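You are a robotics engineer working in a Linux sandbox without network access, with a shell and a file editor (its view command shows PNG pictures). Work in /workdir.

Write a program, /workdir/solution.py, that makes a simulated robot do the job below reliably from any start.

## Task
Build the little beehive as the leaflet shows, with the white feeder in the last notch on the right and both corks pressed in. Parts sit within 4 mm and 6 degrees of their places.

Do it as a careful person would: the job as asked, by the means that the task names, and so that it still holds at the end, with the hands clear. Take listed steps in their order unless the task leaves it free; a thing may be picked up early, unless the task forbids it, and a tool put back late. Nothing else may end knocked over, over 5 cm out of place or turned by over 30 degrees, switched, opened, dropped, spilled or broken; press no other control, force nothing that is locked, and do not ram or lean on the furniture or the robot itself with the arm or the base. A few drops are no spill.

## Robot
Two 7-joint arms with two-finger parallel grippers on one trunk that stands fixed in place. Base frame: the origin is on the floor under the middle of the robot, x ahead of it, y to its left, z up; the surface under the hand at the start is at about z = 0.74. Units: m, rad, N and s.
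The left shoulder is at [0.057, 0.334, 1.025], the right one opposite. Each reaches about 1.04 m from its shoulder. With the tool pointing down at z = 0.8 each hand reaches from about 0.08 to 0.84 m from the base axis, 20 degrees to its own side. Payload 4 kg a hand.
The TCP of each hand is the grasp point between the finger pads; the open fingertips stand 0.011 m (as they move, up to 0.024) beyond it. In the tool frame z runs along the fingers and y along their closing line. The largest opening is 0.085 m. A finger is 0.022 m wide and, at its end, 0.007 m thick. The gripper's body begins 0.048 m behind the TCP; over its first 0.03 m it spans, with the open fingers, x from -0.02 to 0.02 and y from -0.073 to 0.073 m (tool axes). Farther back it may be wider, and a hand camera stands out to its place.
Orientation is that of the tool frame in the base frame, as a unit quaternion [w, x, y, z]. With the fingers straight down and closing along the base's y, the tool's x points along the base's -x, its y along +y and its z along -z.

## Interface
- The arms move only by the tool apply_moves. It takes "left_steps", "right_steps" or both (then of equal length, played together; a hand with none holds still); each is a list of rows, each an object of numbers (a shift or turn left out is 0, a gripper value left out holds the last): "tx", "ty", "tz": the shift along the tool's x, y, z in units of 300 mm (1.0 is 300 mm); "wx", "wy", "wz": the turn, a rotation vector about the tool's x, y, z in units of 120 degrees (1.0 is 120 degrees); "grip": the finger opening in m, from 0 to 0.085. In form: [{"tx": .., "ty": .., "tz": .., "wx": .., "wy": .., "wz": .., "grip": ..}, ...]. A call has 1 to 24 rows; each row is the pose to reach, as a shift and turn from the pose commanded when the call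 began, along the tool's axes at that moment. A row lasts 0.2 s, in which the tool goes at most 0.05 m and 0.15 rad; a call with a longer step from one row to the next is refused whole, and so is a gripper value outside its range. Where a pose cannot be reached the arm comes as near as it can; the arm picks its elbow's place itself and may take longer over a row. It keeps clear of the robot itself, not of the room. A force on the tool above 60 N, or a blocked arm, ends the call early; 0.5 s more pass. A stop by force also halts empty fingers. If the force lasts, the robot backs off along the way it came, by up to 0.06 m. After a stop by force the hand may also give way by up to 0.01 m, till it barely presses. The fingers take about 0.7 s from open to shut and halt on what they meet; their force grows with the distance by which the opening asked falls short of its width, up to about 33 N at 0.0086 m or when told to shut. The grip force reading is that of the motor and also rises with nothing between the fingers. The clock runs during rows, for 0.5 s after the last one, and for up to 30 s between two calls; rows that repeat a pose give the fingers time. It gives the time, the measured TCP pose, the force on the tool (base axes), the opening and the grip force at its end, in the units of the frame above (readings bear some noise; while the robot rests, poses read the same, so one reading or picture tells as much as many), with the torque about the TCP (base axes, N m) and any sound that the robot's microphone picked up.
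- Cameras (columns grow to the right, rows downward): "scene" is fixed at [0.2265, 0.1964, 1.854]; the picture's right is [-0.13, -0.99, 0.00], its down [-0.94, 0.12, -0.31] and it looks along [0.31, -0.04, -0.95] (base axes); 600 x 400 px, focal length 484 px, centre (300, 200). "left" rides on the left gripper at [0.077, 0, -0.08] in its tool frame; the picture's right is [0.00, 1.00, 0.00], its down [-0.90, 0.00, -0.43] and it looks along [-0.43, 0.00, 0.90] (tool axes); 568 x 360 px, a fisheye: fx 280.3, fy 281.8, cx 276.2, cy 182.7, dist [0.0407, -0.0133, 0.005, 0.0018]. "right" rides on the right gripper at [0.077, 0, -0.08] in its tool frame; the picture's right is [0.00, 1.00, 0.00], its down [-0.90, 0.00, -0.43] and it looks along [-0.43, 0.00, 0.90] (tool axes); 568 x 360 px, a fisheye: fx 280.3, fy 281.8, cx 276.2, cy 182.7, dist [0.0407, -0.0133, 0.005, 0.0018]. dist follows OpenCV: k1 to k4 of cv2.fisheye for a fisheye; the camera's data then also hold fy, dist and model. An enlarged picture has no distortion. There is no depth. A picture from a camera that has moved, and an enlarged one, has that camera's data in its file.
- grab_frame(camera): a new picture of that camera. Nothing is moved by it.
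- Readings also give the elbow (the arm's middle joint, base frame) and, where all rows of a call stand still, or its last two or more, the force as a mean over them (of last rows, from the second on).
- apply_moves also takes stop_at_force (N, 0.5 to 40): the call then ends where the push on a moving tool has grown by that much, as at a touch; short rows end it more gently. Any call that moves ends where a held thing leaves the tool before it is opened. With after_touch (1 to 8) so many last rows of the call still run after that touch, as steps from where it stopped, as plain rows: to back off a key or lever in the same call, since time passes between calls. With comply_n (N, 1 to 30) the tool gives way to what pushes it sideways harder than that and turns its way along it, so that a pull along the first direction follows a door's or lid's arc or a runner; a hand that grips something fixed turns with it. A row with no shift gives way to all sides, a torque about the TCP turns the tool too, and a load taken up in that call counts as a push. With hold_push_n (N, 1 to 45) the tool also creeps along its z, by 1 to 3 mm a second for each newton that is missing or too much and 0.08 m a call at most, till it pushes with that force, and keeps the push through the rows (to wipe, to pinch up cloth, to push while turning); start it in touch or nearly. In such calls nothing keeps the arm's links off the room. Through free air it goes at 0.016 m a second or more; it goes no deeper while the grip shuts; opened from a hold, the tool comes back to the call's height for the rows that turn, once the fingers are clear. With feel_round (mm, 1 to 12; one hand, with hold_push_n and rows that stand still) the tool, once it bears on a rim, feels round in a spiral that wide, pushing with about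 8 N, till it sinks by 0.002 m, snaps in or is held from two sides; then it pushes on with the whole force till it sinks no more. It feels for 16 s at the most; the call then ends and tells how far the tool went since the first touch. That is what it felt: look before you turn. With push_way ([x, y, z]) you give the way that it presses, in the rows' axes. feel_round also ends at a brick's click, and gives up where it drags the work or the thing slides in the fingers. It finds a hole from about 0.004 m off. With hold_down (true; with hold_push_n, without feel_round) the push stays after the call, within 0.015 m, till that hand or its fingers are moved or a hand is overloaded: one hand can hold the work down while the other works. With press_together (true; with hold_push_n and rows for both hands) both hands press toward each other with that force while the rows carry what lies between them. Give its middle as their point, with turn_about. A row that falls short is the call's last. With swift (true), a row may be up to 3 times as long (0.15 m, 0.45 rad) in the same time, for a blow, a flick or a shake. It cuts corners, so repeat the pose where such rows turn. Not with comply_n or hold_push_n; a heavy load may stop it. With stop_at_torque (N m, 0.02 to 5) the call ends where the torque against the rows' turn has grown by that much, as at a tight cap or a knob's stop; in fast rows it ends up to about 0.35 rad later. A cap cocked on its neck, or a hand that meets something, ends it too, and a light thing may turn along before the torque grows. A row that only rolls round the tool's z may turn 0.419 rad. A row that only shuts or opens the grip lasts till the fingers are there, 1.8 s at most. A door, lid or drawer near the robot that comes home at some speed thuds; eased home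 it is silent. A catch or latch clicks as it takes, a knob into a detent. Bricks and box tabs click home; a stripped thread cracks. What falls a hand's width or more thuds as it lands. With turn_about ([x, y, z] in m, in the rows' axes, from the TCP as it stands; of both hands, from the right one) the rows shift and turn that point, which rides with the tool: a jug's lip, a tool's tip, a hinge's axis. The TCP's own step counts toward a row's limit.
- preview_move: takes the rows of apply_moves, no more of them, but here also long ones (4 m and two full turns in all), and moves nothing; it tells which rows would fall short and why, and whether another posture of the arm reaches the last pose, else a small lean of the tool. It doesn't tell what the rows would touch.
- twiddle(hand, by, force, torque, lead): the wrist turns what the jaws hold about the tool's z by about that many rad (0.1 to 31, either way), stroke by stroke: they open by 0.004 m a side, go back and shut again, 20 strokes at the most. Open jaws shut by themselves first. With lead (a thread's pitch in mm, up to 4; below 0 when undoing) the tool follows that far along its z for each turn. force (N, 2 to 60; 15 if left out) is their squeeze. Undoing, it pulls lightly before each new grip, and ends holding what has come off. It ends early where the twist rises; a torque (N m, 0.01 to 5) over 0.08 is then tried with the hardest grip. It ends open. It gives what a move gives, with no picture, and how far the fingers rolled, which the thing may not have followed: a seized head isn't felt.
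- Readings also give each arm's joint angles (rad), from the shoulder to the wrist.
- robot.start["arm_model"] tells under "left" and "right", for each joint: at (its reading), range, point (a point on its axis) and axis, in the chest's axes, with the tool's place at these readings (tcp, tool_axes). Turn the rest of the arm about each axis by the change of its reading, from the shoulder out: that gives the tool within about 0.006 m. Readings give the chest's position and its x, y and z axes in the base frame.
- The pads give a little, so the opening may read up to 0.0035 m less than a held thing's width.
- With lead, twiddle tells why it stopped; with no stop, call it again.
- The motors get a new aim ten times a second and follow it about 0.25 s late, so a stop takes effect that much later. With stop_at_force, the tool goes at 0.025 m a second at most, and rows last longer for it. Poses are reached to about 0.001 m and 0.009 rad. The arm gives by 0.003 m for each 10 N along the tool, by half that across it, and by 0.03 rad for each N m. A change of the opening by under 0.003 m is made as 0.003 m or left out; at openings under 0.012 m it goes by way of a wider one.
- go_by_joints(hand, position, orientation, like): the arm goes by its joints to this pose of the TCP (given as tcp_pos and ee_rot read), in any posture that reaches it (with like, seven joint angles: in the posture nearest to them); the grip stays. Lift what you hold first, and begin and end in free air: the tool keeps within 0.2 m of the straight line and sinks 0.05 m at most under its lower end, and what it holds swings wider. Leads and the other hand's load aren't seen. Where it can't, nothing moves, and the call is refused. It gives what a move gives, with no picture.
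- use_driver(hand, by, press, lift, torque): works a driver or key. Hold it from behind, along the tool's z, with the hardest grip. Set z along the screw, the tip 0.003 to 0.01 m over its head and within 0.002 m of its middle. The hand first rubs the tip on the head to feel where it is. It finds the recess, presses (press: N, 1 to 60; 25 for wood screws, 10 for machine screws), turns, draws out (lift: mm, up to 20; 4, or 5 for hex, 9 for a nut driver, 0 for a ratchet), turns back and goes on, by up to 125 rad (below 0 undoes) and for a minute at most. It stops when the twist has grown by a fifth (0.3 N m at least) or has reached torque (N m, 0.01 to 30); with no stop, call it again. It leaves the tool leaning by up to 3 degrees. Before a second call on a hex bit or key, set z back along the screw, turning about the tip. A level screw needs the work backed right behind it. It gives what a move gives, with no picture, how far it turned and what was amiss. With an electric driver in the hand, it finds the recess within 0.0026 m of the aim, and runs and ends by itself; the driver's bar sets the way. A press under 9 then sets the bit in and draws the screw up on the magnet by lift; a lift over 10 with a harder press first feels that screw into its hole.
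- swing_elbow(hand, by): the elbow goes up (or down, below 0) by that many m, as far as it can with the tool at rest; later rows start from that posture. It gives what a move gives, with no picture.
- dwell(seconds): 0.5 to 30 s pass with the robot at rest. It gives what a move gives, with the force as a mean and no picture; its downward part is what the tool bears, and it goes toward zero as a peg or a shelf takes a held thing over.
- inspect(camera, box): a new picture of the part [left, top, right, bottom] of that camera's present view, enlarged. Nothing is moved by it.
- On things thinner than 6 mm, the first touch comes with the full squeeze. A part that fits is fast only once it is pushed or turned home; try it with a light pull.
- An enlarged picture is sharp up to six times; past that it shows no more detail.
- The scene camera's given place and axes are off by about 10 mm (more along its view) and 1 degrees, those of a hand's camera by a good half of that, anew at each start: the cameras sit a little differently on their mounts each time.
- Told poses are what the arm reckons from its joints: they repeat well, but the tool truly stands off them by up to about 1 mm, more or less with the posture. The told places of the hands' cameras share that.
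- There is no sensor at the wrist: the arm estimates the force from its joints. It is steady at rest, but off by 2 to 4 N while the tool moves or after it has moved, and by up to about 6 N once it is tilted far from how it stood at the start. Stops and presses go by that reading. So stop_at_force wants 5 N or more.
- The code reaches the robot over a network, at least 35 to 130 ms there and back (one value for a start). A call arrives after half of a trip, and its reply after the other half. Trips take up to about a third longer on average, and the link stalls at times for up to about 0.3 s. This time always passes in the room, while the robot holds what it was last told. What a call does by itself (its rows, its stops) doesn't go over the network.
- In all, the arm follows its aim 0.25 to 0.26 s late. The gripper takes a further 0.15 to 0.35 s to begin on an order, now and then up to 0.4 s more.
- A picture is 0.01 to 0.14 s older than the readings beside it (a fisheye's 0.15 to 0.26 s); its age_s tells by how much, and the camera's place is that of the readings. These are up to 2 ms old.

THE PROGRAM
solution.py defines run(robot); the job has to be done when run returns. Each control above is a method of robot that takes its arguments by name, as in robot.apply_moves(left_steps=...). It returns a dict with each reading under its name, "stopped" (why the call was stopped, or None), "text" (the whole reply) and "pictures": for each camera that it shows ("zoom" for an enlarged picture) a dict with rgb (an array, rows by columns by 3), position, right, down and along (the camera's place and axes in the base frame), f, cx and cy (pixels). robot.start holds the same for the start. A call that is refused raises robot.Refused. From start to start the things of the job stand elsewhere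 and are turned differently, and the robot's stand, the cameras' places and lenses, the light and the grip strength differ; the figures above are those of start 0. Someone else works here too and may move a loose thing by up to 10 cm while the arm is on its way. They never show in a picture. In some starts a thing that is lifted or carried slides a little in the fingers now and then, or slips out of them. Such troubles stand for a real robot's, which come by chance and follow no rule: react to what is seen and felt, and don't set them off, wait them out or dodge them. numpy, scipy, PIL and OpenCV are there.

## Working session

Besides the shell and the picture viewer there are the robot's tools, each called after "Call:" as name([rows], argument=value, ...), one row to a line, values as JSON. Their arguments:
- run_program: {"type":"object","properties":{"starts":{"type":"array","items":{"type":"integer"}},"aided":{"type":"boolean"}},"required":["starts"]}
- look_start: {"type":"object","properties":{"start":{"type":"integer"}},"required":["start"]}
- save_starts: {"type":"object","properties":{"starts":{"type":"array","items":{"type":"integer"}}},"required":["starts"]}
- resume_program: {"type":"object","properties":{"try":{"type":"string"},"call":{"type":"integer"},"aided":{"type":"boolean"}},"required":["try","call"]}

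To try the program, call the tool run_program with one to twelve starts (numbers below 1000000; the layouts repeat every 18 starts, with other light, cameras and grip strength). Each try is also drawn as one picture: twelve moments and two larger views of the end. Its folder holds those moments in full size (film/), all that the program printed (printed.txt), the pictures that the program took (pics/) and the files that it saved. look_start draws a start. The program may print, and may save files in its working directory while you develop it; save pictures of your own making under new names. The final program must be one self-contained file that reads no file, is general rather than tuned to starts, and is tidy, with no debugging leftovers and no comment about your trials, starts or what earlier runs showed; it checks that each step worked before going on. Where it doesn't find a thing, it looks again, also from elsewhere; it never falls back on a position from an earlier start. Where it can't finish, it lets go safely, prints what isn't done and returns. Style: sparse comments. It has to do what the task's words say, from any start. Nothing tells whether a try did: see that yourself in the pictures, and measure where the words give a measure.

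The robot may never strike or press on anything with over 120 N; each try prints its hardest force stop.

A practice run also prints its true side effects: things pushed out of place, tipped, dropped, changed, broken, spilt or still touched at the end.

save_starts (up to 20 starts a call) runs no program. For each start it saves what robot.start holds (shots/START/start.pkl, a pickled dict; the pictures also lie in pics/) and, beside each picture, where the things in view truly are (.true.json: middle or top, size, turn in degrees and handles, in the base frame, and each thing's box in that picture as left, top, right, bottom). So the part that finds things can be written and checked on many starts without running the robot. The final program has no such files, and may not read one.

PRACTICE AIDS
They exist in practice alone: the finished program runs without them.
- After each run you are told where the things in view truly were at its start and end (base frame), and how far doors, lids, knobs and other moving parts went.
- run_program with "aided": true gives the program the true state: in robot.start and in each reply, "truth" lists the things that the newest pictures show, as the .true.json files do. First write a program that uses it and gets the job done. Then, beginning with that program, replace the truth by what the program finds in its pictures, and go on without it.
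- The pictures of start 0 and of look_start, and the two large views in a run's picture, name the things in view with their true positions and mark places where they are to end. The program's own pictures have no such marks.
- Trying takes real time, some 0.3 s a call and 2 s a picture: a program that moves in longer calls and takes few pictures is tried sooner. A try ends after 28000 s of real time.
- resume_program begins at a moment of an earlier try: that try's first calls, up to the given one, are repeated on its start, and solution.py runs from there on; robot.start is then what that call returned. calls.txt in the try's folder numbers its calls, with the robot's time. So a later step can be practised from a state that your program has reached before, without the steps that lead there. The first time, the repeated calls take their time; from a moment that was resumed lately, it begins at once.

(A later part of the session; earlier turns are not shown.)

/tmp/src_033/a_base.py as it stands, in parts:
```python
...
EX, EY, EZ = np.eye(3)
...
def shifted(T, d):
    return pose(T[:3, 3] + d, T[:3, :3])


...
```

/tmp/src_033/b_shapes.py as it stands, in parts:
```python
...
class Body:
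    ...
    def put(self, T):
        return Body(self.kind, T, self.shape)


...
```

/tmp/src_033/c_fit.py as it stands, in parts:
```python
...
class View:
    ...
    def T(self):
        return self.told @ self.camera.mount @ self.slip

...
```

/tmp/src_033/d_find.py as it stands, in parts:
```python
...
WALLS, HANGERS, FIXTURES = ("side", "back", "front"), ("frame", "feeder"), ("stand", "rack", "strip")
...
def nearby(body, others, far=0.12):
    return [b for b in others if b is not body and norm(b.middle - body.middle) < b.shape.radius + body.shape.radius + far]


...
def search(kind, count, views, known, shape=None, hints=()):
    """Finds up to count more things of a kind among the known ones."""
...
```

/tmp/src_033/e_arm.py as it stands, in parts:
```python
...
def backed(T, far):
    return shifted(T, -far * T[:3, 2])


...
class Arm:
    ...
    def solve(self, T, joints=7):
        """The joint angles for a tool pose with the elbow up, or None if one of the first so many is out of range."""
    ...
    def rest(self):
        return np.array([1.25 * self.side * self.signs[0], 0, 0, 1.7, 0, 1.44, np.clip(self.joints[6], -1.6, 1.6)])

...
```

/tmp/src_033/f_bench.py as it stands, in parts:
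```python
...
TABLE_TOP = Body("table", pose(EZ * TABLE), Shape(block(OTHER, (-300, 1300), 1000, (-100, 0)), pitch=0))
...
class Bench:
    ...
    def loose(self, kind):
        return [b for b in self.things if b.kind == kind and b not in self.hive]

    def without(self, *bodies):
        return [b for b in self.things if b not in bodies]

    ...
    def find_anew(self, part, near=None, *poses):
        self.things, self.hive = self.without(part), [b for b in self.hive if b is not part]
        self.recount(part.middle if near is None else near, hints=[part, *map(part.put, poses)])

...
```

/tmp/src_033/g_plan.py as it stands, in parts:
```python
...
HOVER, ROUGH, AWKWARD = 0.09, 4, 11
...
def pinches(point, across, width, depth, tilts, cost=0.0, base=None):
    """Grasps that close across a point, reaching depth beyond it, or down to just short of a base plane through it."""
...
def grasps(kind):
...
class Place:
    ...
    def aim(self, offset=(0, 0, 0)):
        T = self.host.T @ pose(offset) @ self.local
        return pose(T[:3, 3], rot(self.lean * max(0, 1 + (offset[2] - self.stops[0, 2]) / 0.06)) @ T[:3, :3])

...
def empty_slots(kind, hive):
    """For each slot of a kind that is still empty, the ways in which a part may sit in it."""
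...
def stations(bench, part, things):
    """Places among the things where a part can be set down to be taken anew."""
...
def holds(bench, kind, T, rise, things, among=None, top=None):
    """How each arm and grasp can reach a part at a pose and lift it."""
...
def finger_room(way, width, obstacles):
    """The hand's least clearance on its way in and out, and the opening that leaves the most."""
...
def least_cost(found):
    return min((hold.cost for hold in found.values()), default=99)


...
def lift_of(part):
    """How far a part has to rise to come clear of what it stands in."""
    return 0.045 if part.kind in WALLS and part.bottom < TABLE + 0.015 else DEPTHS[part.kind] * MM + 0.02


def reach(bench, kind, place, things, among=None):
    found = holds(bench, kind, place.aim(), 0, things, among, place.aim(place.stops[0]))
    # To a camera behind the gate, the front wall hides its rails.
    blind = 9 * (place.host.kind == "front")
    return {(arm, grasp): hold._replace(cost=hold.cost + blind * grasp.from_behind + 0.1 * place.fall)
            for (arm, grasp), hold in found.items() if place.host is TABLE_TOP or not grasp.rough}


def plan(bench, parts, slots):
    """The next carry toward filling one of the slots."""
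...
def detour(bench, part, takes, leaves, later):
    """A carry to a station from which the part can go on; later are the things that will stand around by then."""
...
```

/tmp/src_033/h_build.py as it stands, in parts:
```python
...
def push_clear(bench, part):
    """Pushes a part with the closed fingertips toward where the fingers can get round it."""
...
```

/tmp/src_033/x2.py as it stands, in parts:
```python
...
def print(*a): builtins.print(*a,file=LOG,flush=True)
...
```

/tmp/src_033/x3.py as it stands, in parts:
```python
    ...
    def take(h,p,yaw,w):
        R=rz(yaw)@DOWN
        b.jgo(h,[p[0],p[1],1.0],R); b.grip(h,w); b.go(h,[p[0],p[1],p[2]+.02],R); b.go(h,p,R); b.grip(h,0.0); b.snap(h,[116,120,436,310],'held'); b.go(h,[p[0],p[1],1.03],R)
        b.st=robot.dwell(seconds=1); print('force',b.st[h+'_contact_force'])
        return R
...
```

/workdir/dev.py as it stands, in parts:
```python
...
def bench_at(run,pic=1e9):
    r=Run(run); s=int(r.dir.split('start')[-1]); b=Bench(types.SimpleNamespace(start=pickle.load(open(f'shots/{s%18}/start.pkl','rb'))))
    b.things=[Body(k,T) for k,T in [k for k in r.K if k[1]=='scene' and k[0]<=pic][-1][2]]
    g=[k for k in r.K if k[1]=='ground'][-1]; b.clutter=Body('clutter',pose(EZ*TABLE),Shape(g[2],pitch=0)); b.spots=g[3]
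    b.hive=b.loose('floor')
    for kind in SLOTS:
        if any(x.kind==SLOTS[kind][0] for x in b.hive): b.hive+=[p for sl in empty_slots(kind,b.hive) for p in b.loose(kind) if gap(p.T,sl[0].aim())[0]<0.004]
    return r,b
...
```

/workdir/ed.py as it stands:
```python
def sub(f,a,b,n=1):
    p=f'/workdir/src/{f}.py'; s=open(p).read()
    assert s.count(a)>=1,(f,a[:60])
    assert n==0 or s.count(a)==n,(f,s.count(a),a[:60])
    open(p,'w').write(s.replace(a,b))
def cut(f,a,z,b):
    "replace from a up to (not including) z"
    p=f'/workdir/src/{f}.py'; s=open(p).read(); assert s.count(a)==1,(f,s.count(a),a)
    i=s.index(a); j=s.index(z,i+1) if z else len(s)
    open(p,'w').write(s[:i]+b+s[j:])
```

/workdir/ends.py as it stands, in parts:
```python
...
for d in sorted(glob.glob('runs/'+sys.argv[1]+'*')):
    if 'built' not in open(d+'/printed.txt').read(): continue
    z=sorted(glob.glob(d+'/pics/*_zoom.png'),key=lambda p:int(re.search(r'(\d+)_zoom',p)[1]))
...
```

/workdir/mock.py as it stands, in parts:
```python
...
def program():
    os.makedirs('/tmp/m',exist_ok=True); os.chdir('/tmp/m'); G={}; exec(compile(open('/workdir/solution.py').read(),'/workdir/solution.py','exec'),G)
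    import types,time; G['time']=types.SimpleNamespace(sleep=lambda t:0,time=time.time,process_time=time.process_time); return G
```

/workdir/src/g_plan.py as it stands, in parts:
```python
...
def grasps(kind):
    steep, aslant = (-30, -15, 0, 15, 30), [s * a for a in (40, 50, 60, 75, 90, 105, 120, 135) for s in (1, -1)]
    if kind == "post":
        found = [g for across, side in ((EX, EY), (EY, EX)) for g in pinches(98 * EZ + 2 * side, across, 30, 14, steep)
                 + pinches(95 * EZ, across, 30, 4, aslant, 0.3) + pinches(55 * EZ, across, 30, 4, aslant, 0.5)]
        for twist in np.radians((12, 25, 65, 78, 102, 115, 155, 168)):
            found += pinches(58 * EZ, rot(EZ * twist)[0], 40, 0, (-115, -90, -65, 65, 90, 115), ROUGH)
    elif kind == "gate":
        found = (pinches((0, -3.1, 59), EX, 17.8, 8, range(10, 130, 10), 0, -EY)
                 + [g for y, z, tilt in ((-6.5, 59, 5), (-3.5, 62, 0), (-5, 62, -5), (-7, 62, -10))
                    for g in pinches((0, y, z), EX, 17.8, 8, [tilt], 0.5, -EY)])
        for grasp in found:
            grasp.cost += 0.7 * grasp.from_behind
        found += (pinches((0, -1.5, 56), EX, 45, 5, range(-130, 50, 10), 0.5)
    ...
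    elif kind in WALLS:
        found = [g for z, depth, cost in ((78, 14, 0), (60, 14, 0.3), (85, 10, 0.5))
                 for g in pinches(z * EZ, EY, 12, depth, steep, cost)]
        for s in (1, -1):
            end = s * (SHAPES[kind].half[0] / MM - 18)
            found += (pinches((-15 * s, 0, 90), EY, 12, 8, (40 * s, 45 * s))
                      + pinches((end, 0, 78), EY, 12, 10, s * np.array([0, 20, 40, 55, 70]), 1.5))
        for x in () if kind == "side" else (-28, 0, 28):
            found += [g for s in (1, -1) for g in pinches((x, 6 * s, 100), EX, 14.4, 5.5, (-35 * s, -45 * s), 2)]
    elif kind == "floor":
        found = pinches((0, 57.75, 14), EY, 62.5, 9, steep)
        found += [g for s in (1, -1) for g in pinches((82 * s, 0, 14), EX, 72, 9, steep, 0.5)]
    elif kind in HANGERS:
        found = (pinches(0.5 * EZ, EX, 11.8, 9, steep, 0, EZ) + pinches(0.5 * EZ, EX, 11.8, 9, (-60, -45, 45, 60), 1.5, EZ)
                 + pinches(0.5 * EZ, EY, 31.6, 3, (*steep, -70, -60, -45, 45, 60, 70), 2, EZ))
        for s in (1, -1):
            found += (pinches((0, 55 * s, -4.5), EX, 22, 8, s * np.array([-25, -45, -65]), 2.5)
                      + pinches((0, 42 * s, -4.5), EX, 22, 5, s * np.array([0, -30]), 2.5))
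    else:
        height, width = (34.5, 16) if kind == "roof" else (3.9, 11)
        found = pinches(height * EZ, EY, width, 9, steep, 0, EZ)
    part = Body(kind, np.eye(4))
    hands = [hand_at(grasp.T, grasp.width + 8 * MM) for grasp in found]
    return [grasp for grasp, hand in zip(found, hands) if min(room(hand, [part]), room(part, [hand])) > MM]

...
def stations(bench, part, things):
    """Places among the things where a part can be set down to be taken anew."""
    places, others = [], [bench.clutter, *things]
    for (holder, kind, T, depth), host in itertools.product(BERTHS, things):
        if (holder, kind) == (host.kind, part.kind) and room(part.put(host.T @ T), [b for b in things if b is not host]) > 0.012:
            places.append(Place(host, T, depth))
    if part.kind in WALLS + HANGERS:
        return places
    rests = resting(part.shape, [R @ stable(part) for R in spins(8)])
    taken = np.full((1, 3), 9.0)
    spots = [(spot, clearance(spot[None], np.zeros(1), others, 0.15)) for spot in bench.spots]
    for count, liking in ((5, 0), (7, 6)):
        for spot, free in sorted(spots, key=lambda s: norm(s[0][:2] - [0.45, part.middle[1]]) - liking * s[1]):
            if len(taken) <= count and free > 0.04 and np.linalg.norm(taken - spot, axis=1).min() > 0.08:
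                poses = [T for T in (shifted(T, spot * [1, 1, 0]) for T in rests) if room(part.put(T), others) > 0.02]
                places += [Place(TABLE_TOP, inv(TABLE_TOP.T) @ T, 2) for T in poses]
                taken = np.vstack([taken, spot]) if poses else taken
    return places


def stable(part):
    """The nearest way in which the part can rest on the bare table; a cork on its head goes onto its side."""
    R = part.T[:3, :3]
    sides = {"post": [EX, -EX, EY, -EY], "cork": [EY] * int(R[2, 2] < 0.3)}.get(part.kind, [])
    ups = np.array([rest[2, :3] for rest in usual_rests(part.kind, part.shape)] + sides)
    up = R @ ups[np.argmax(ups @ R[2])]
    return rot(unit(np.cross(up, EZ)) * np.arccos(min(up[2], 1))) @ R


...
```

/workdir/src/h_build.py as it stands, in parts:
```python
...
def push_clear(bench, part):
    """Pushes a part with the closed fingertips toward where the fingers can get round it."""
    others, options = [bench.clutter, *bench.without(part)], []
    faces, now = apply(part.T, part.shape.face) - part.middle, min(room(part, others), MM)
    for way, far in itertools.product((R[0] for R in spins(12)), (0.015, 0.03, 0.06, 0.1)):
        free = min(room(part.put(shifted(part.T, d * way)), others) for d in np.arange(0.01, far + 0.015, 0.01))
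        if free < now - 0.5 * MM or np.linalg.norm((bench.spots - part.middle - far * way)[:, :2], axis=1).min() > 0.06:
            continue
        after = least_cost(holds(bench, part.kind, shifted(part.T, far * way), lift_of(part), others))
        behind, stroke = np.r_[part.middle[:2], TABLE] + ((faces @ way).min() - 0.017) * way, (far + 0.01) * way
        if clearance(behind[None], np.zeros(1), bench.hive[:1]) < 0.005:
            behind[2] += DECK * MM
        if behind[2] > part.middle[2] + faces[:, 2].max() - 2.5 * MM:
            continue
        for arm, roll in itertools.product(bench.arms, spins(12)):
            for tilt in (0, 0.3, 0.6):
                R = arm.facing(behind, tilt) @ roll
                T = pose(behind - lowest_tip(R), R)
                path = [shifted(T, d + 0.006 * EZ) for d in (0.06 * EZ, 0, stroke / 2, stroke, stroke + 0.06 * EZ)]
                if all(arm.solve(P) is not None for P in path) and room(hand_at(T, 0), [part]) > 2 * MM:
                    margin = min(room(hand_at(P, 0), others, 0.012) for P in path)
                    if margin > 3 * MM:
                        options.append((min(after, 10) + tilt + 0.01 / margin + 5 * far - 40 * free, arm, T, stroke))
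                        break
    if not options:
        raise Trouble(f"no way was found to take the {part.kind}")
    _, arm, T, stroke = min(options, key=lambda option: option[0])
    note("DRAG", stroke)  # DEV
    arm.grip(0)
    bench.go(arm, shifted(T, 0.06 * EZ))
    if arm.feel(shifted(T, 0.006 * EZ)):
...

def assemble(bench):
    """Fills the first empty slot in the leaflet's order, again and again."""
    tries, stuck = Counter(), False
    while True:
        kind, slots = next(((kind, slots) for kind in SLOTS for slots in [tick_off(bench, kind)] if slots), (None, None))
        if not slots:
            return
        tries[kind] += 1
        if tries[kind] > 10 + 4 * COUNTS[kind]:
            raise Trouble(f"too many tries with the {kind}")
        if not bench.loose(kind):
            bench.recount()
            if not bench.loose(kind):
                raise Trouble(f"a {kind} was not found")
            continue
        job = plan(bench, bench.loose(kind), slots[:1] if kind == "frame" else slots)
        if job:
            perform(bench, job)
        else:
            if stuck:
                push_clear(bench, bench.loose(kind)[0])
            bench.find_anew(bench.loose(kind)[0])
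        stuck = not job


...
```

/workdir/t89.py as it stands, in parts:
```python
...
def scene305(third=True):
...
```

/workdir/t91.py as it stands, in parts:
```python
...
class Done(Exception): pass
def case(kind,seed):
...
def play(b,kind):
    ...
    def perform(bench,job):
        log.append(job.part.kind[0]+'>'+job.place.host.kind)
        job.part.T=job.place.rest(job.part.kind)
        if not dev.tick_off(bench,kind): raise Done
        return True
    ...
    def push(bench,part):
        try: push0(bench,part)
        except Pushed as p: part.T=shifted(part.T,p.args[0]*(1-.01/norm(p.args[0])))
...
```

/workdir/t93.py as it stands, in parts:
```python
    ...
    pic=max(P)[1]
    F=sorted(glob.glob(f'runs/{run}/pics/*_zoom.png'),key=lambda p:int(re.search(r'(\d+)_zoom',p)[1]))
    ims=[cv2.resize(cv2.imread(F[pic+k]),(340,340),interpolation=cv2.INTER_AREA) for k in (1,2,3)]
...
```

```bash
cd /workdir && cat > e10.py <<'EOF'
from ed import *
sub('h_build','''def assemble(bench):
''','''def shut_in(bench, job):
    """The loose parts of the same kind that a job would make much harder to take."""
    kind, moved = job.part.kind, job.part.put(job.place.rest(job.part.kind))

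    def cost(part, beside):
        return least_cost(holds(bench, kind, part.T, lift_of(part), [beside, *bench.without(part, job.part)]))
    return [b for b in nearby(moved, bench.loose(kind)) if b is not job.part and cost(b, moved) > cost(b, job.part) + 2]


def make_room(bench, part):
    """Sets aside a post that keeps the hand from a fallen one; tells whether there was such a post."""
    def cost(*gone):
        return least_cost(holds(bench, "post", part.T, lift_of(part), bench.without(part, *gone)))
    for post in nearby(part, [b for b in bench.things if b.kind == part.kind == "post"]):
        takes = holds(bench, "post", post.T, lift_of(post), bench.without(post))
        job = cost(post) < cost() - 2 and detour(bench, post, takes, [takes], bench.without(post))
        if job:
            bench.hive = [b for b in bench.hive if b is not post]
            perform(bench, job)
            return True
    return False


def assemble(bench):
''')
sub('h_build','''        job = plan(bench, bench.loose(kind), slots[:1] if kind == "frame" else slots)
        if job:
            perform(bench, job)
        else:
            if stuck:
                push_clear(bench, bench.loose(kind)[0])
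            bench.find_anew(bench.loose(kind)[0])
        stuck = not job
''','''        parts, slots = bench.loose(kind), slots[:1] if kind == "frame" else slots
        job = plan(bench, parts, slots)
        if job:
            urgent = shut_in(bench, job)
            perform(bench, urgent and plan(bench, urgent, slots) or job)
        elif not (stuck and make_room(bench, parts[0])):
            if stuck:
                push_clear(bench, parts[0])
            bench.find_anew(parts[0])
        stuck = not job
''')
EOF
python3 e10.py && (timeout 570 python3 t91.py post 188 310 43 109 115 183 100 190 460 482 > /tmp/mc/a.txt 2>&1 &); sleep 1; cd /workdir; timeout 570 python3 t91.py post 213 233 251 297 323 325 469 473 197 247 > /tmp/mc/b.txt 2>&1; while pgrep -f t91.py >/dev/null; do sleep 2; done; cat /tmp/mc/a.txt /tmp/mc/b.txt | cut -c1-170
```

```text
post 188 OK 3 [523. -78. 781.] p>floor p>table p>floor p>floor 26
post 310 FAIL 4 [663. 306. 755.] p>floor p>floor p>table p>floor push push push push no way was found to take the post 107
post 43 OK 2 [645.   4. 781.] p>floor p>floor 7
post 109 FAIL 2 [576. 339. 755.] p>floor push no way was found to take the post 20
post 115 FAIL 2 [703.  -7. 755.] p>floor push no way was found to take the post 33
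post 213 FAIL 4 [524. 139. 755.] p>floor p>floor p>table p>floor push no way was found to take the post 43
post 233 FAIL 4 [784.  14. 755.] p>floor p>floor p>floor push push push push push push push push push push push push push push push push push push push push push push too
post 251 OK 4 [668.  46. 781.] p>floor p>table p>floor p>floor p>floor 24
post 297 OK 4 [419. 244. 755.] p>floor p>floor p>table p>floor p>floor 23
post 323 FAIL 1 [683.  81. 755.] no way was found to take the post 6
post 325 OK 4 [640. 270. 755.] p>table p>floor p>floor p>floor p>table p>floor 32
```

```bash
cd /workdir && timeout 30 python3 -c "
import cv2,numpy as np
ims=[]
for s in (310,109,115,213,233,323,183,469):
    im=cv2.imread(f'/tmp/mc/post{s}.png')[20:300,60:400]; im=cv2.resize(im,None,fx=1.25,fy=1.25); cv2.putText(im,str(s),(5,22),0,0.7,(0,0,255),2); ims.append(im)
cv2.imwrite('v/m.png',np.vstack([np.hstack(ims[:4]),np.hstack(ims[4:])]))"
```

```text
(no output)
```

View /workdir/v/m.png

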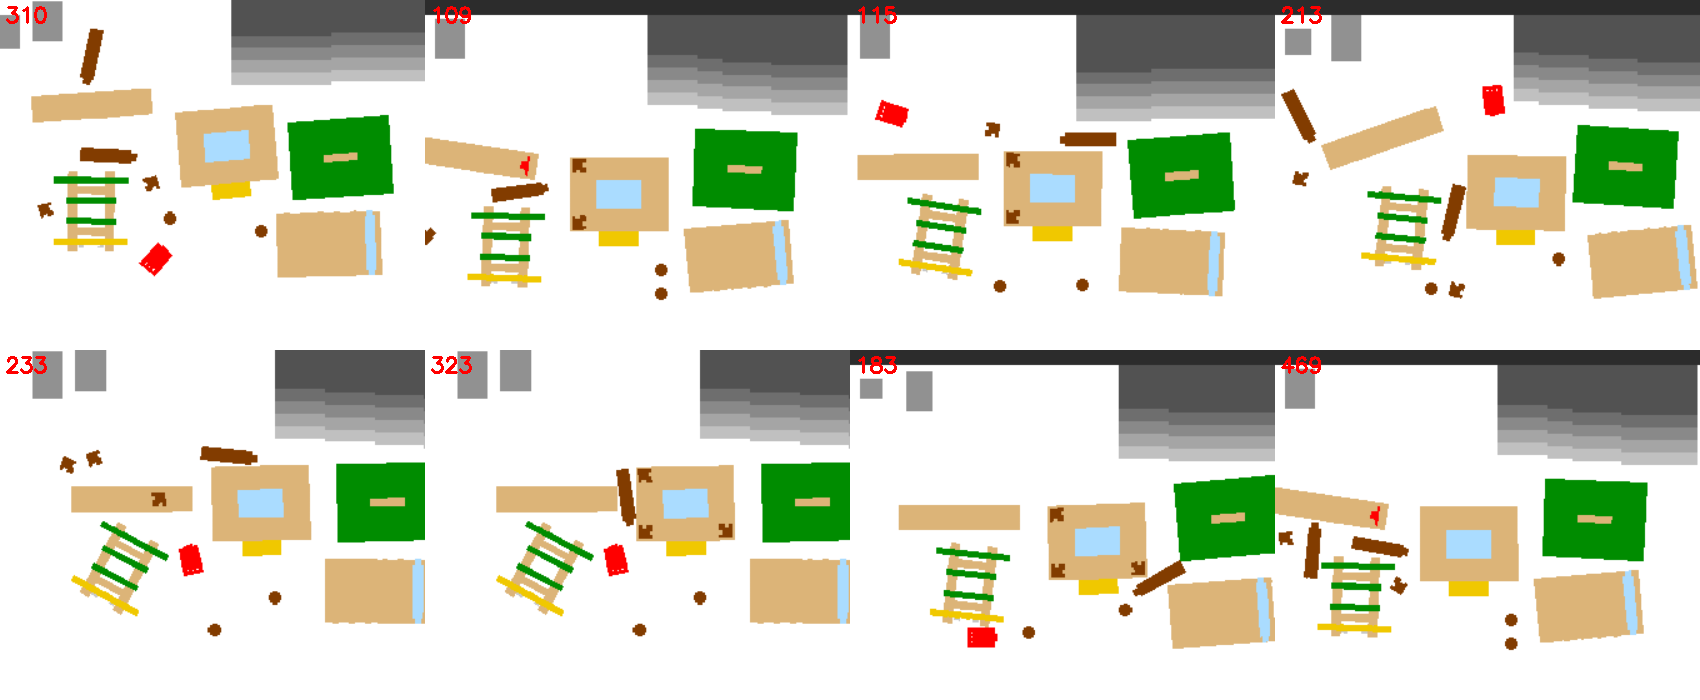

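```bash
cd /workdir && cat > t95.py <<'EOF'
from t91 import *
from t89 import scene305
def rest(b):
    for a in b.arms: a.readings[a.name+'_joint angles']=a.rest
    return b
def scene0():
    L=open('runs/022_start0/log.txt').read().splitlines(); seen=False
    for l in L:
        if ' pic ' in l: pic=int(l.split()[-1])
        seen|='slipped' in l
        if seen and l.startswith('JOB'): break
    r,b=bench_at('022_start0',pic+1)
    return b,min(b.loose('post'),key=lambda p:p.T[2,2])
def why(b,f):
    W=Counter()
    for g in grasps('post'):
        tool=f.T@g.T
        if tool[2,2]>-.3: continue
        way=[tool,backed(tool,HOVER),shifted(tool,.034*EZ)]
        if not any(all(a.solve(T) is not None for T in way) for a in b.arms): W['reach']+=1; continue
        W[(g.rough,*sorted({x.kind for x in [TABLE_TOP,b.clutter,*b.without(f)] if finger_room(way,g.width,[x])[0]<.0004}))]+=1
    return dict(W)
if __name__=='__main__':
  for name in sys.argv[1:]:
    b,f={'a':lambda:scene305(False),'b':lambda:scene305(True),'c':scene0}.get(name,lambda:case('post',int(name)))()
    t=time.time(); print(name,f.middle*1000,why(rest(b),f),flush=True)
    if not name.isdigit(): print(play(b,'post'),round(time.time()-t),flush=True)
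EOF
(timeout 400 python3 t95.py a b > /tmp/mc/a.txt 2>&1 &); timeout 400 python3 t95.py 115 233 310 109 213 c > /tmp/mc/b.txt 2>&1; while pgrep -f "python3 t95.py" >/dev/null; do sleep 2; [ $((++i)) -gt 60 ] && break; done; cat /tmp/mc/a.txt /tmp/mc/b.txt | cut -c1-400
```

```text
a [809.76  39.09 755.02] {'reach': 47, (False,): 3, (False, 'post'): 4, (False, 'post', 'strip'): 1, (True, 'clutter', 'floor', 'table'): 1, (True, 'clutter', 'floor', 'post', 'screen', 'table'): 1, (True, 'floor', 'post', 'screen', 'table'): 3, (True,): 5, (True, 'floor', 'table'): 1, (True, 'floor', 'post', 'table'): 1, (True, 'post'): 1, (True, 'table'): 1, (True, 'post', 'table'): 1}
(True, ['p>table', 'p>floor', 'p>floor']) 11
b [809.76  39.09 755.02] {'reach': 47, (False, 'post'): 7, (False, 'post', 'strip'): 1, (True, 'clutter', 'floor', 'table'): 1, (True, 'clutter', 'floor', 'post', 'screen', 'table'): 1, (True, 'floor', 'post', 'screen', 'table'): 3, (True, 'post'): 6, (True, 'floor', 'post', 'table'): 2, (True, 'table'): 2}
(True, ['p>strip', 'p>table', 'p>floor', 'p>floor']) 38
115 [702.75  -7.1  755.  ] {(False, 'clutter', 'roof', 'table'): 2, (False, 'clutter'): 21, (False, 'clutter', 'roof'): 4, (False, 'clutter', 'floor', 'post'): 3, (False, 'clutter', 'floor'): 1, 'reach': 20, (False, 'clutter', 'post'): 1, (True, 'floor', 'frame', 'roof', 'stand', 'table'): 2, (True, 'floor', 'frame', 'stand', 'table'): 1, (True, 'floor', 'table'): 4, (True, 'floor', 'post', 'scree
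233 [783.59  13.78 755.  ] {'reach': 50, (False, 'floor'): 2, (False, 'clutter', 'floor'): 2, (True, 'floor'): 6, (True, 'floor', 'table'): 5, (True, 'floor', 'post', 'table'): 1, (True, 'floor', 'screen', 'table'): 2, (True, 'back', 'floor', 'post', 'side', 'strip', 'table'): 2}
310 [662.51 306.49 755.  ] {'reach': 16, (False, 'back', 'rack'): 2, (False, 'back'): 22, (False, 'back', 'post'): 6, (False, 'back', 'post', 'rack'): 2, (True, 'back'): 8, (True, 'back', 'rack'): 2, (True, 'back', 'post', 'rack'): 2, (True, 'back', 'side', 'table'): 2, (True, 'back', 'rack', 'side'): 1, (True, 'back', 'post', 'rack', 'side'): 1, (True, 'back', 'post', 'rack', 'side', 'table'): 2,
109 [576.33 339.06 755.  ] {(False, 'back', 'rack', 'table'): 1, (False, 'back', 'rack'): 5, (False, 'back'): 14, (False, 'back', 'gate'): 6, (False, 'back', 'gate', 'post'): 2, (False, 'back', 'gate', 'post', 'rack', 'strip'): 2, (False, 'back', 'side', 'strip'): 2, (False, 'back', 'gate', 'post', 'strip'): 1, (False, 'back', 'floor', 'gate', 'post', 'strip'): 1, 'reach': 9, (True, 'gate', 'post'
213 [524.13 139.06 755.  ] {'reach': 18, (False, 'floor'): 1, (False, 'back', 'floor'): 4, (False, 'back', 'floor', 'side'): 1, (False, 'back', 'floor', 'front', 'side'): 2, (False, 'back', 'floor', 'front', 'post', 'side'): 1, (False, 'back'): 4, (False, 'side'): 1, (False, 'front', 'side'): 2, (False, 'front', 'post', 'side'): 3, (True, 'back'): 3, (True, 'side'): 1, (True, 'front', 'side'): 1, 
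c [742.69  12.6  754.57] {(False, 'clutter', 'floor', 'roof', 'table'): 2, (False, 'clutter', 'floor'): 3, (False, 'clutter', 'floor', 'roof'): 3, (False, 'floor'): 16, 'reach': 28, (True, 'floor', 'frame', 'roof', 'stand', 'table'): 1, (True, 'floor', 'frame', 'post', 'stand', 'table'): 1, (True, 'floor', 'post', 'screen', 'stand', 'table'): 1, (True, 'floor', 'post', 'screen', 'table'): 3, (True
(True, ['p>floor', 'push', 'p>floor']) 17
```

```bash
cd /workdir && cat > e11.py <<'EOF'
from ed import *
sub('h_build','''(0.015, 0.03, 0.06, 0.1)):''','''(0.015, 0.03, 0.06, 0.1, 0.15, 0.2)):''')
sub('h_build','''for tilt in (0, 0.3, 0.6):''','''for tilt in (0, 0.3, -0.3, 0.6):''')
sub('h_build','''min(after, 10) + tilt + 0.01''','''min(after, 10) + abs(tilt) + 0.01''')
sub('h_build','''                path = [shifted(T, d + 0.006 * EZ) for d in (0.06 * EZ, 0, stroke / 2, stroke, stroke + 0.06 * EZ)]
''','''                steps = np.linspace(0, stroke, int(far / 0.04) + 2)
                path = [shifted(T, d + 0.006 * EZ) for d in (0.06 * EZ, *steps, stroke + 0.06 * EZ)]
''')
sub('g_plan','''        for twist in np.radians((12, 25''','''        found += [g for across in (EX, EY) for z in (14, 110) for g in pinches(z * EZ, across, 30, 4, aslant[4:-2], 2)]
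        for twist in np.radians((12, 25''')
EOF
python3 e11.py; (timeout 400 python3 t91.py post 310 109 115 183 > /tmp/mc/a.txt 2>&1 &); timeout 400 python3 t91.py post 213 233 323 469 473 > /tmp/mc/b.txt 2>&1; for i in $(seq 60); do pgrep -f "^python3 t91.py" >/dev/null || break; sleep 2; done; cat /tmp/mc/a.txt /tmp/mc/b.txt | cut -c1-170
```

```text
post 213 FAIL 4 [524. 139. 755.] p>floor p>floor p>table p>floor push no way was found to take the post 56
```

```bash
cd /workdir && sed -i "s/        job.part.T=job.place.rest(job.part.kind)/        job.part.T=job.place.rest(job.part.kind)\n        if os.environ.get('V'): print(log,job.part.middle*1000,round(job.cost,1),round(time.process_time()),flush=True)/" t91.py; (V=1 timeout 200 python3 t91.py post 310 > /tmp/mc/a.txt 2>&1 &); V=1 timeout 200 python3 t91.py post 109 115 > /tmp/mc/b.txt 2>&1; for i in $(seq 100); do pgrep -f "^python3 t91.py" >/dev/null || break; sleep 2; done; cat /tmp/mc/a.txt /tmp/mc/b.txt | cut -c1-250
```

```text
['p>floor'] [610.86 110.09 818.69] 1.2 6
['p>floor', 'p>floor'] [746.35 121.89 818.65] 1.3 10
['p>floor', 'p>floor', 'p>table'] [452.  50. 755.] 6.6 13
['p>floor', 'p>floor', 'p>table', 'p>floor'] [763.19 -71.37 818.49] 3.5 16
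['p>floor'] [638.11   2.5  820.13] 3.4 3
['p>floor', 'push', 'p>table'] [452. 594. 755.] 10.6 20
['p>floor', 'push', 'p>table', 'p>floor'] [502.11   2.55 820.44] 3.5 21
post 109 OK 2 [576. 339. 755.] p>floor push p>table p>floor 21
['p>floor'] [650.74 -19.31 818.58] 1.2 25
['p>floor', 'push', 'p>table'] [388. 114. 755.] 13.0 67
['p>floor', 'push', 'p>table', 'p>strip'] [634.9  525.31 823.09] 5.1 71
['p>floor', 'push', 'p>table', 'p>strip', 'p>floor'] [514.74 -18.32 818.51] 1.2 72
post 115 OK 2 [703.  -7. 755.] p>floor push p>table p>strip p>floor 51
```

```bash
cd /workdir && sed -i "s/        try: push0(bench,part)/        if os.environ.get('V'): print('push',part.middle*1000,len(holds(bench,part.kind,part.T,lift_of(part),bench.without(part))),[len(reach(bench,part.kind,s[0],bench.without(part))) for s in empty_slots(part.kind,bench.hive)],round(time.process_time()),flush=True)\n        try: push0(bench,part)/" t91.py; (V=1 timeout 150 python3 t91.py post 310 > /tmp/mc/a.txt 2>&1 &); V=1 timeout 150 python3 t91.py post 213 > /tmp/mc/b.txt 2>&1; for i in $(seq 100); do pgrep -f "^python3 t91.py" >/dev/null || break; sleep 2; done; cat /tmp/mc/a.txt /tmp/mc/b.txt | cut -c1-250
```

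```text
['p>floor'] [610.86 110.09 818.69] 1.2 7
['p>floor', 'p>floor'] [746.35 121.89 818.65] 1.3 10
['p>floor', 'p>floor', 'p>table'] [452.  50. 755.] 6.6 14
['p>floor', 'p>floor', 'p>table', 'p>floor'] [763.19 -71.37 818.49] 3.5 16
push [662.51 306.49 755.  ] 0 [60] 21
push [662.51 406.49 755.  ] 10 [60] 52
['p>floor'] [507.55  82.02 818.63] 1.1 6
['p>floor', 'p>floor'] [643.53  79.59 818.43] 1.2 10
['p>floor', 'p>floor', 'p>table'] [548. 498. 755.] 5.5 20
['p>floor', 'p>floor', 'p>table', 'p>floor'] [ 640.06 -114.38  818.43] 3.4 22
push [524.13 139.06 755.  ] 0 [73] 28
push [539.13 139.06 755.  ] 0 [73] 44
post 213 FAIL 4 [524. 139. 755.] p>floor p>floor p>table p>floor push no way was found to take the post 87
```

```bash
cd /workdir && cat > t97.py <<'EOF'
from t95 import *
b,f=case('post',310)
P=[Body('post',sl[0].aim()) for sl in empty_slots('post',b.hive)]; P=[p for p in P if p.T[0,3]>.7 or p.T[1,3]>0]
b.things=[x for x in b.things if x.kind!='post' or x in b.hive or x is f]+P; b.hive+=P
f.T=shifted(f.T,.1*EY); print(f.T)
takes=holds(b,'post',f.T,lift_of(f),b.without(f))
for (a,g),h in takes.items(): print(a.name,round(h.cost,1),g.T[:3,2],g.T[:3,0],g.rough)
L=reach(b,'post',empty_slots('post',b.hive)[0][0],b.without(f))
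print([(a.name[0],g.T[:3,2].round(1).tolist(),g.T[2,0].round(1)) for (a,g) in L if g.T[2,2]>-.7])
S=stations(b,f,b.without(f)); print(len(S),Counter((p.host.kind,*p.aim()[:2,3].round(1)) for p in S))
for p in S[::3]:
    print(p.host.kind,p.aim()[:3,3],p.aim()[:3,2],len(reach(b,'post',p,b.without(f),takes)),len(holds(b,'post',p.rest('post'),.034,b.without(f),L)))
EOF
timeout 200 python3 t97.py | cut -c1-900
```

```text
[[ 0.   -1.    0.05  0.66]
 [ 0.    0.05  1.    0.35]
 [-1.   -0.    0.    0.76]
 [ 0.    0.    0.    1.  ]]
left 1.5 [ 0.87  0.   -0.5 ] [-0.5   0.   -0.87] False
left 1.5 [ 0.87  0.   -0.5 ] [ 0.5  -0.    0.87] False
left 1.1 [ 0.97  0.   -0.26] [-0.26  0.   -0.97] False
left 1.1 [ 0.97  0.   -0.26] [ 0.26 -0.    0.97] False
left 3.2 [ 0.87  0.   -0.5 ] [-0.5   0.   -0.87] False
left 3.2 [ 0.87  0.   -0.5 ] [ 0.5  -0.    0.87] False
left 2.8 [ 0.97  0.   -0.26] [-0.26  0.   -0.97] False
left 2.8 [ 0.97  0.   -0.26] [ 0.26 -0.    0.97] False
left 2.6 [ 1.  0. -0.] [-0.  0. -1.] False
left 2.6 [ 1.  0. -0.] [ 0. -0.  1.] False
[('l', [0.0, 0.8, -0.6], 0.8), ('l', [0.0, 0.9, -0.5], 0.9), ('l', [0.0, 0.8, -0.6], 0.8), ('l', [-0.8, 0.0, -0.6], 0.8), ('l', [-0.8, 0.0, -0.6], -0.8), ('l', [-0.9, 0.0, -0.5], 0.9), ('l', [-0.8, 0.0, -0.6], 0.8), ('l', [0.0, 0.9, -0.5], 0.9), ('l', [-0.9, 0.0, -0.5], 0.9), ('l', [-0.9, 0.0, -0.5], -0.9), ('r', [0.0, -0.8, -0.6], -0.8), ('r', [0.0, -0.8, -0.6], 0.8), ('r', [0.0, -0.9, -0.5], -0.9), ('r', [0.0, -0.9, -0.5], 0.9), ('r', [0.0, -0.8, -0.6], -0.8), ('r', [0.0, -0.8, -0.6], 0.8), ('r', [0.0, -0.9, -0.5], 0.9), ('r', [-0.9, 0.0, -0.5], 0.9), ('r', [-0.8, 0.0, -0.6], 0.8), ('r', [0.0, -0.9, -0.5], -0.9), ('r', [0.0, -0.9, -0.5], 0.9), ('r', [-0.9, 0.0, -0.5], 0.9), ('r', [-0.9, 0.0, -0.5], -0.9)]
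60 Counter({('table', 0.6, 0.6): 9, ('strip', 0.8, 0.3): 8, ('table', 0.5, 0.6): 7, ('table', 0.7, 0.6): 7, ('table', 0.5, 0.5): 5, ('strip', 0.8, 0.5): 4, ('strip', 0.8, 0.4): 4, ('table', 0.6, 0.5): 4, ('table', 0.4, 0.5): 3, ('table', 0.4, 0.6): 3, ('table', 0.8, 0.6): 3, ('table', 0.5, 0.4): 1, ('table', 0.7, 0.4): 1, ('table', 0.7, 0.5): 1})
strip [0.78 0.47 0.77] [-0. -0.  1.] 0 7
strip [0.78 0.47 0.77] [-0. -0.  1.] 0 8
strip [0.78 0.4  0.77] [-0. -0.  1.] 0 0
strip [0.79 0.34 0.77] [-0. -0.  1.] 2 0
strip [0.79 0.28 0.77] [-0. -0.  1.] 0 7
strip [0.79 0.28 0.77] [-0. -0.  1.] 0 8
table [0.4  0.5  0.76] [ 1.   -0.05 -0.  ] 10 0
table [0.6  0.5  0.76] [-1.    0.05 -0.  ] 4 0
table [0.5  0.5  0.76] [ 1.   -0.05 -0.  ] 0 0
table [0.49 0.55 0.76] [-0.67  0.74 -0.  ] 10 0
table [0.45 0.65 0.76] [-0.05 -1.   -0.  ] 4 0
table [0.41 0.56 0.76] [ 0.74  0.67 -0.  ] 3 0
table [0.55 0.54 0.76] [ 0.05  1.   -0.  ] 8 0
table [0.59 0.63 0.76] [-0.74 -0.67 -0.  ] 6 0
table [0.5  0.6  0.76] [ 1.   -0.05 -0.  ] 6 0
table [0.68 0.55 0.76] [-0.67  0.74 -0.  ] 10 0
table [0.65 0.65 0.76] [-0.05 -1.   -0.  ] 8 0
table [0.6  0.56 0.76] [ 0.74  0.67 -0.  ] 2 0
table [0.79 0.59 0.76] [-1.    0.05 -0.  ] 10 0
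table [0.7  0.63 0.76] [ 0.67 -0.74 -0.  ] 0 0
```

```bash
cd /workdir && cat > e12.py <<'EOF'
from ed import *
sub('h_build','''(0.015, 0.03, 0.06, 0.1, 0.15, 0.2)):''','''(0.015, 0.03, 0.06, 0.1)):''')
sub('g_plan','''            found += [g for s in (1, -1) for g in pinches((x, 6 * s, 100), EX, 14.4, 5.5, (-35 * s, -45 * s), 2)]
''','''            found += [g for s in (1, -1) for g in pinches((x, 6 * s, 100), EX, 14.4, 5.5, (-35 * s, -45 * s), 2)]
            found += pinches((x, 0, 102), EX, 14.4, 3.5, (-90, -70, 70, 90), ROUGH)
''')
sub('g_plan','''(*steep, -70, -60, -45, 45, 60, 70), 2, EZ))
''','''(*steep, -70, -60, -45, 45, 60, 70), 2, EZ)
                 + pinches(16 * EZ, EY, 31.6, 3, (-110, -90, 90, 110), ROUGH))
''')
sub('g_plan','''    if part.kind in WALLS + HANGERS:
        return places
''','''    if part.kind in WALLS + HANGERS and part.T[2, 2] > 0.5:
        return places
''')
sub('g_plan','''    sides = {"post": [EX, -EX, EY, -EY], "cork": [EY] * int(R[2, 2] < 0.3)}.get(part.kind, [])
''','''    flats = [EX, -EX] if part.kind in HANGERS else [EY, -EY] if part.kind in WALLS else []
    sides = {"post": [EX, -EX, EY, -EY], "cork": [EY] * int(R[2, 2] < 0.3)}.get(part.kind, flats)
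''')
EOF
python3 e12.py; sed -i "s/        try: push0(bench,part)/        if log.count('push')>=3: raise Trouble('pushes')\n        try: push0(bench,part)/" t91.py; timeout 60 python3 -c "
from dev import *
for k in ('post','frame','feeder','back','front'): print(k,len(grasps(k)),sum(g.rough for g in grasps(k)))
"; (timeout 480 python3 t91.py frame 0:18 > /tmp/mc/a.txt 2>&1 &); timeout 480 python3 t91.py front 0 2 3 5 6 7 9 10 > /tmp/mc/b.txt 2>&1; for i in $(seq 100); do pgrep -f "^python3 t91.py" >/dev/null || break; sleep 2; done; cat /tmp/mc/a.txt /tmp/mc/b.txt | cut -c1-250
```

```text
post 324 96
frame 64 4
feeder 64 4
back 70 0
front 70 0
frame 0 FAIL 1 [ 499. -153.  776.] no way was found to take the frame 20
frame 1 OK 3 [412. 224. 750.] f>floor f>floor f>floor 8
frame 2 FAIL 1 [ 553. -136.  776.] no way was found to take the frame 4
frame 3 FAIL 1 [ 619. -134.  776.] no way was found to take the frame 14
frame 4 FAIL 2 [ 351. -234.  750.] f>floor push push no way was found to take the frame 24
5.  ] 10 [60] 105
front 0 FAIL 1 [433. 194. 749.] push push push pushes 10
front 2 FAIL 1 [311.  90. 749.] push push push pushes 18
front 3 OK 1 [409.  77. 749.] push f>floor 4
front 5 FAIL 1 [369. 111. 749.] push push push pushes 6
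front 6 FAIL 1 [328.  34. 749.] push push push pushes 19
front 7 FAIL 1 [408. 156. 749.] push push push pushes 7
front 9 OK 1 [348. 505. 749.] push f>floor 5
front 10 OK 1 [419. 478. 749.] f>table f>rack f>floor 13
```

```bash
cd /workdir && pkill -f "t91.py"; cp /tmp/src_033/g_plan.py src/g_plan.py && python3 - <<'EOF'
from ed import *
sub('g_plan','''        for twist in np.radians((12, 25''','''        found += [g for across in (EX, EY) for z in (14, 110) for g in pinches(z * EZ, across, 30, 4, aslant[4:-2], 2)]
        for twist in np.radians((12, 25''')
EOF
diff -r /tmp/src_033 src
mkdir -p /tmp/old && (cd /tmp/src_033; cat a_base.py b_shapes.py b2_kit.py c_fit.py d_find.py e_arm.py f_bench.py g_plan.py h_build.py z_dev.py) > /tmp/old/solution.py
sed -i "s#open('/workdir/solution.py').read()#open(os.environ.get('SOL','/workdir/solution.py')).read()#" mock.py; ./build.sh dev; cp solution.py /tmp/new_dev.py; cp /tmp/solution_033.py solution.py; ls v/known*.pkl | wc -l
(V=1 SOL=/tmp/old/solution.py timeout 1500 python3 t15.py $(seq 0 17) > /tmp/mc/old.txt 2>&1 &); (V=1 SOL=/tmp/new_dev.py timeout 1500 python3 t15.py $(seq 0 17) > /tmp/mc/new.txt 2>&1 &); sleep 540; grep -c . /tmp/mc/old.txt /tmp/mc/new.txt; grep "^[0-9]" /tmp/mc/new.txt
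```

```text
diff -r /tmp/src_033/g_plan.py src/g_plan.py
53a54
>         found += [g for across in (EX, EY) for z in (14, 110) for g in pinches(z * EZ, across, 30, 4, aslant[4:-2], 2)]
diff -r /tmp/src_033/h_build.py src/h_build.py
391c391
<             for tilt in (0, 0.3, 0.6):
---
>             for tilt in (0, 0.3, -0.3, 0.6):
394c394,395
<                 path = [shifted(T, d + 0.006 * EZ) for d in (0.06 * EZ, 0, stroke / 2, stroke, stroke + 0.06 * EZ)]
---
>                 steps = np.linspace(0, stroke, int(far / 0.04) + 2)
>                 path = [shifted(T, d + 0.006 * EZ) for d in (0.06 * EZ, *steps, stroke + 0.06 * EZ)]
398c399
<                         options.append((min(after, 10) + tilt + 0.01 / margin + 5 * far - 40 * free, arm, T, stroke))
---
>                         options.append((min(after, 10) + abs(tilt) + 0.01 / margin + 5 * far - 40 * free, arm, T, stroke))
481a483,505
> def shut_in(bench, job):
>     """The loose parts of the same kind that a job would make much harder to take."""
>     kind, moved = job.part.kind, job.part.put(job.place.rest(job.part.kind))
> 
>     def cost(part, beside):
>         return least_cost(holds(bench, kind, part.T, lift_of(part), [beside, *bench.without(part, job.part)]))
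>     return [b for b in nearby(moved, bench.loose(kind)) if b is not job.part and cost(b, moved) > cost(b, job.part) + 2]
> 
> 
> def make_room(bench, part):
>     """Sets aside a post that keeps the hand from a fallen one; tells whether there was such a post."""
>     def cost(*gone):
>         return least_cost(holds(bench, "post", part.T, lift_of(part), bench.without(part, *gone)))
>     for post in nearby(part, [b for b in bench.things if b.kind == part.kind == "post"]):
>         takes = holds(bench, "post", post.T, lift_of(post), bench.without(post))
>         job = cost(post) < cost() - 2 and detour(bench, post, takes, [takes], bench.without(post))
>         if job:
>             bench.hive = [b for b in bench.hive if b is not post]
>             perform(bench, job)
>             return True
>     return False
> 
> 
497c521,522
<         job = plan(bench, bench.loose(kind), slots[:1] if kind == "frame" else slots)
---
>         parts, slots = bench.loose(kind), slots[:1] if kind == "frame" else slots
>         job = plan(bench, parts, slots)
499,500c524,526
<             perform(bench, job)
<         else:
---
>             urgent = shut_in(bench, job)
>             perform(bench, urgent and plan(bench, urgent, slots) or job)
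>         elif not (stuck and make_room(bench, parts[0])):
502,503c528,529
<                 push_clear(bench, bench.loose(kind)[0])
<             bench.find_anew(bench.loose(kind)[0])
---
>                 push_clear(bench, parts[0])
>             bench.find_anew(parts[0])
2406 solution.py
18
/tmp/mc/old.txt:114
/tmp/mc/new.txt:114
0 839 69 {}
1 897 89 {}
2 888 120 {}
3 894 84 {'DRAG [ 0.   -0.04  0.  ]': 1}
4 913 84 {}
```

```bash
cd /workdir && cat > feed.py <<'EOF'
# feed.py prefix : the last picture of the open hive (most white + yellow among those before the roof)
import sys,cv2,glob,numpy as np,re,json
ims=[]
for d in sorted(glob.glob('runs/'+sys.argv[1]+'*')):
    if 'built' not in open(d+'/printed.txt').read(): continue
    z=sorted(glob.glob(d+'/pics/*_zoom.png'),key=lambda p:int(re.search(r'(\d+)_zoom',p)[1]))
    def wood(p):
        h=cv2.cvtColor(cv2.imread(p)[100:400,130:440],cv2.COLOR_BGR2HSV); return ((h[...,0]>9)&(h[...,0]<30)&(h[...,1]>25)).mean(),((h[...,0]>40)&(h[...,0]<90)&(h[...,1]>50)).mean()
    k=next(k for k in range(len(z)-20,0,-1) if wood(z[k])[0]>0.42 and wood(z[k-1])[0]>0.3 and wood(z[k])[1]>0.01)
    im=cv2.resize(cv2.imread(z[k]),(380,380),interpolation=cv2.INTER_AREA); cv2.putText(im,d[-3:],(5,22),0,0.7,(255,255,0),2); ims.append(im)
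while len(ims)%5: ims.append(0*ims[0])
cv2.imwrite('v/m.png',np.vstack([np.hstack(ims[i:i+5]) for i in range(0,len(ims),5)]))
EOF
timeout 200 python3 feed.py 033_
```

```text
(no output)
```

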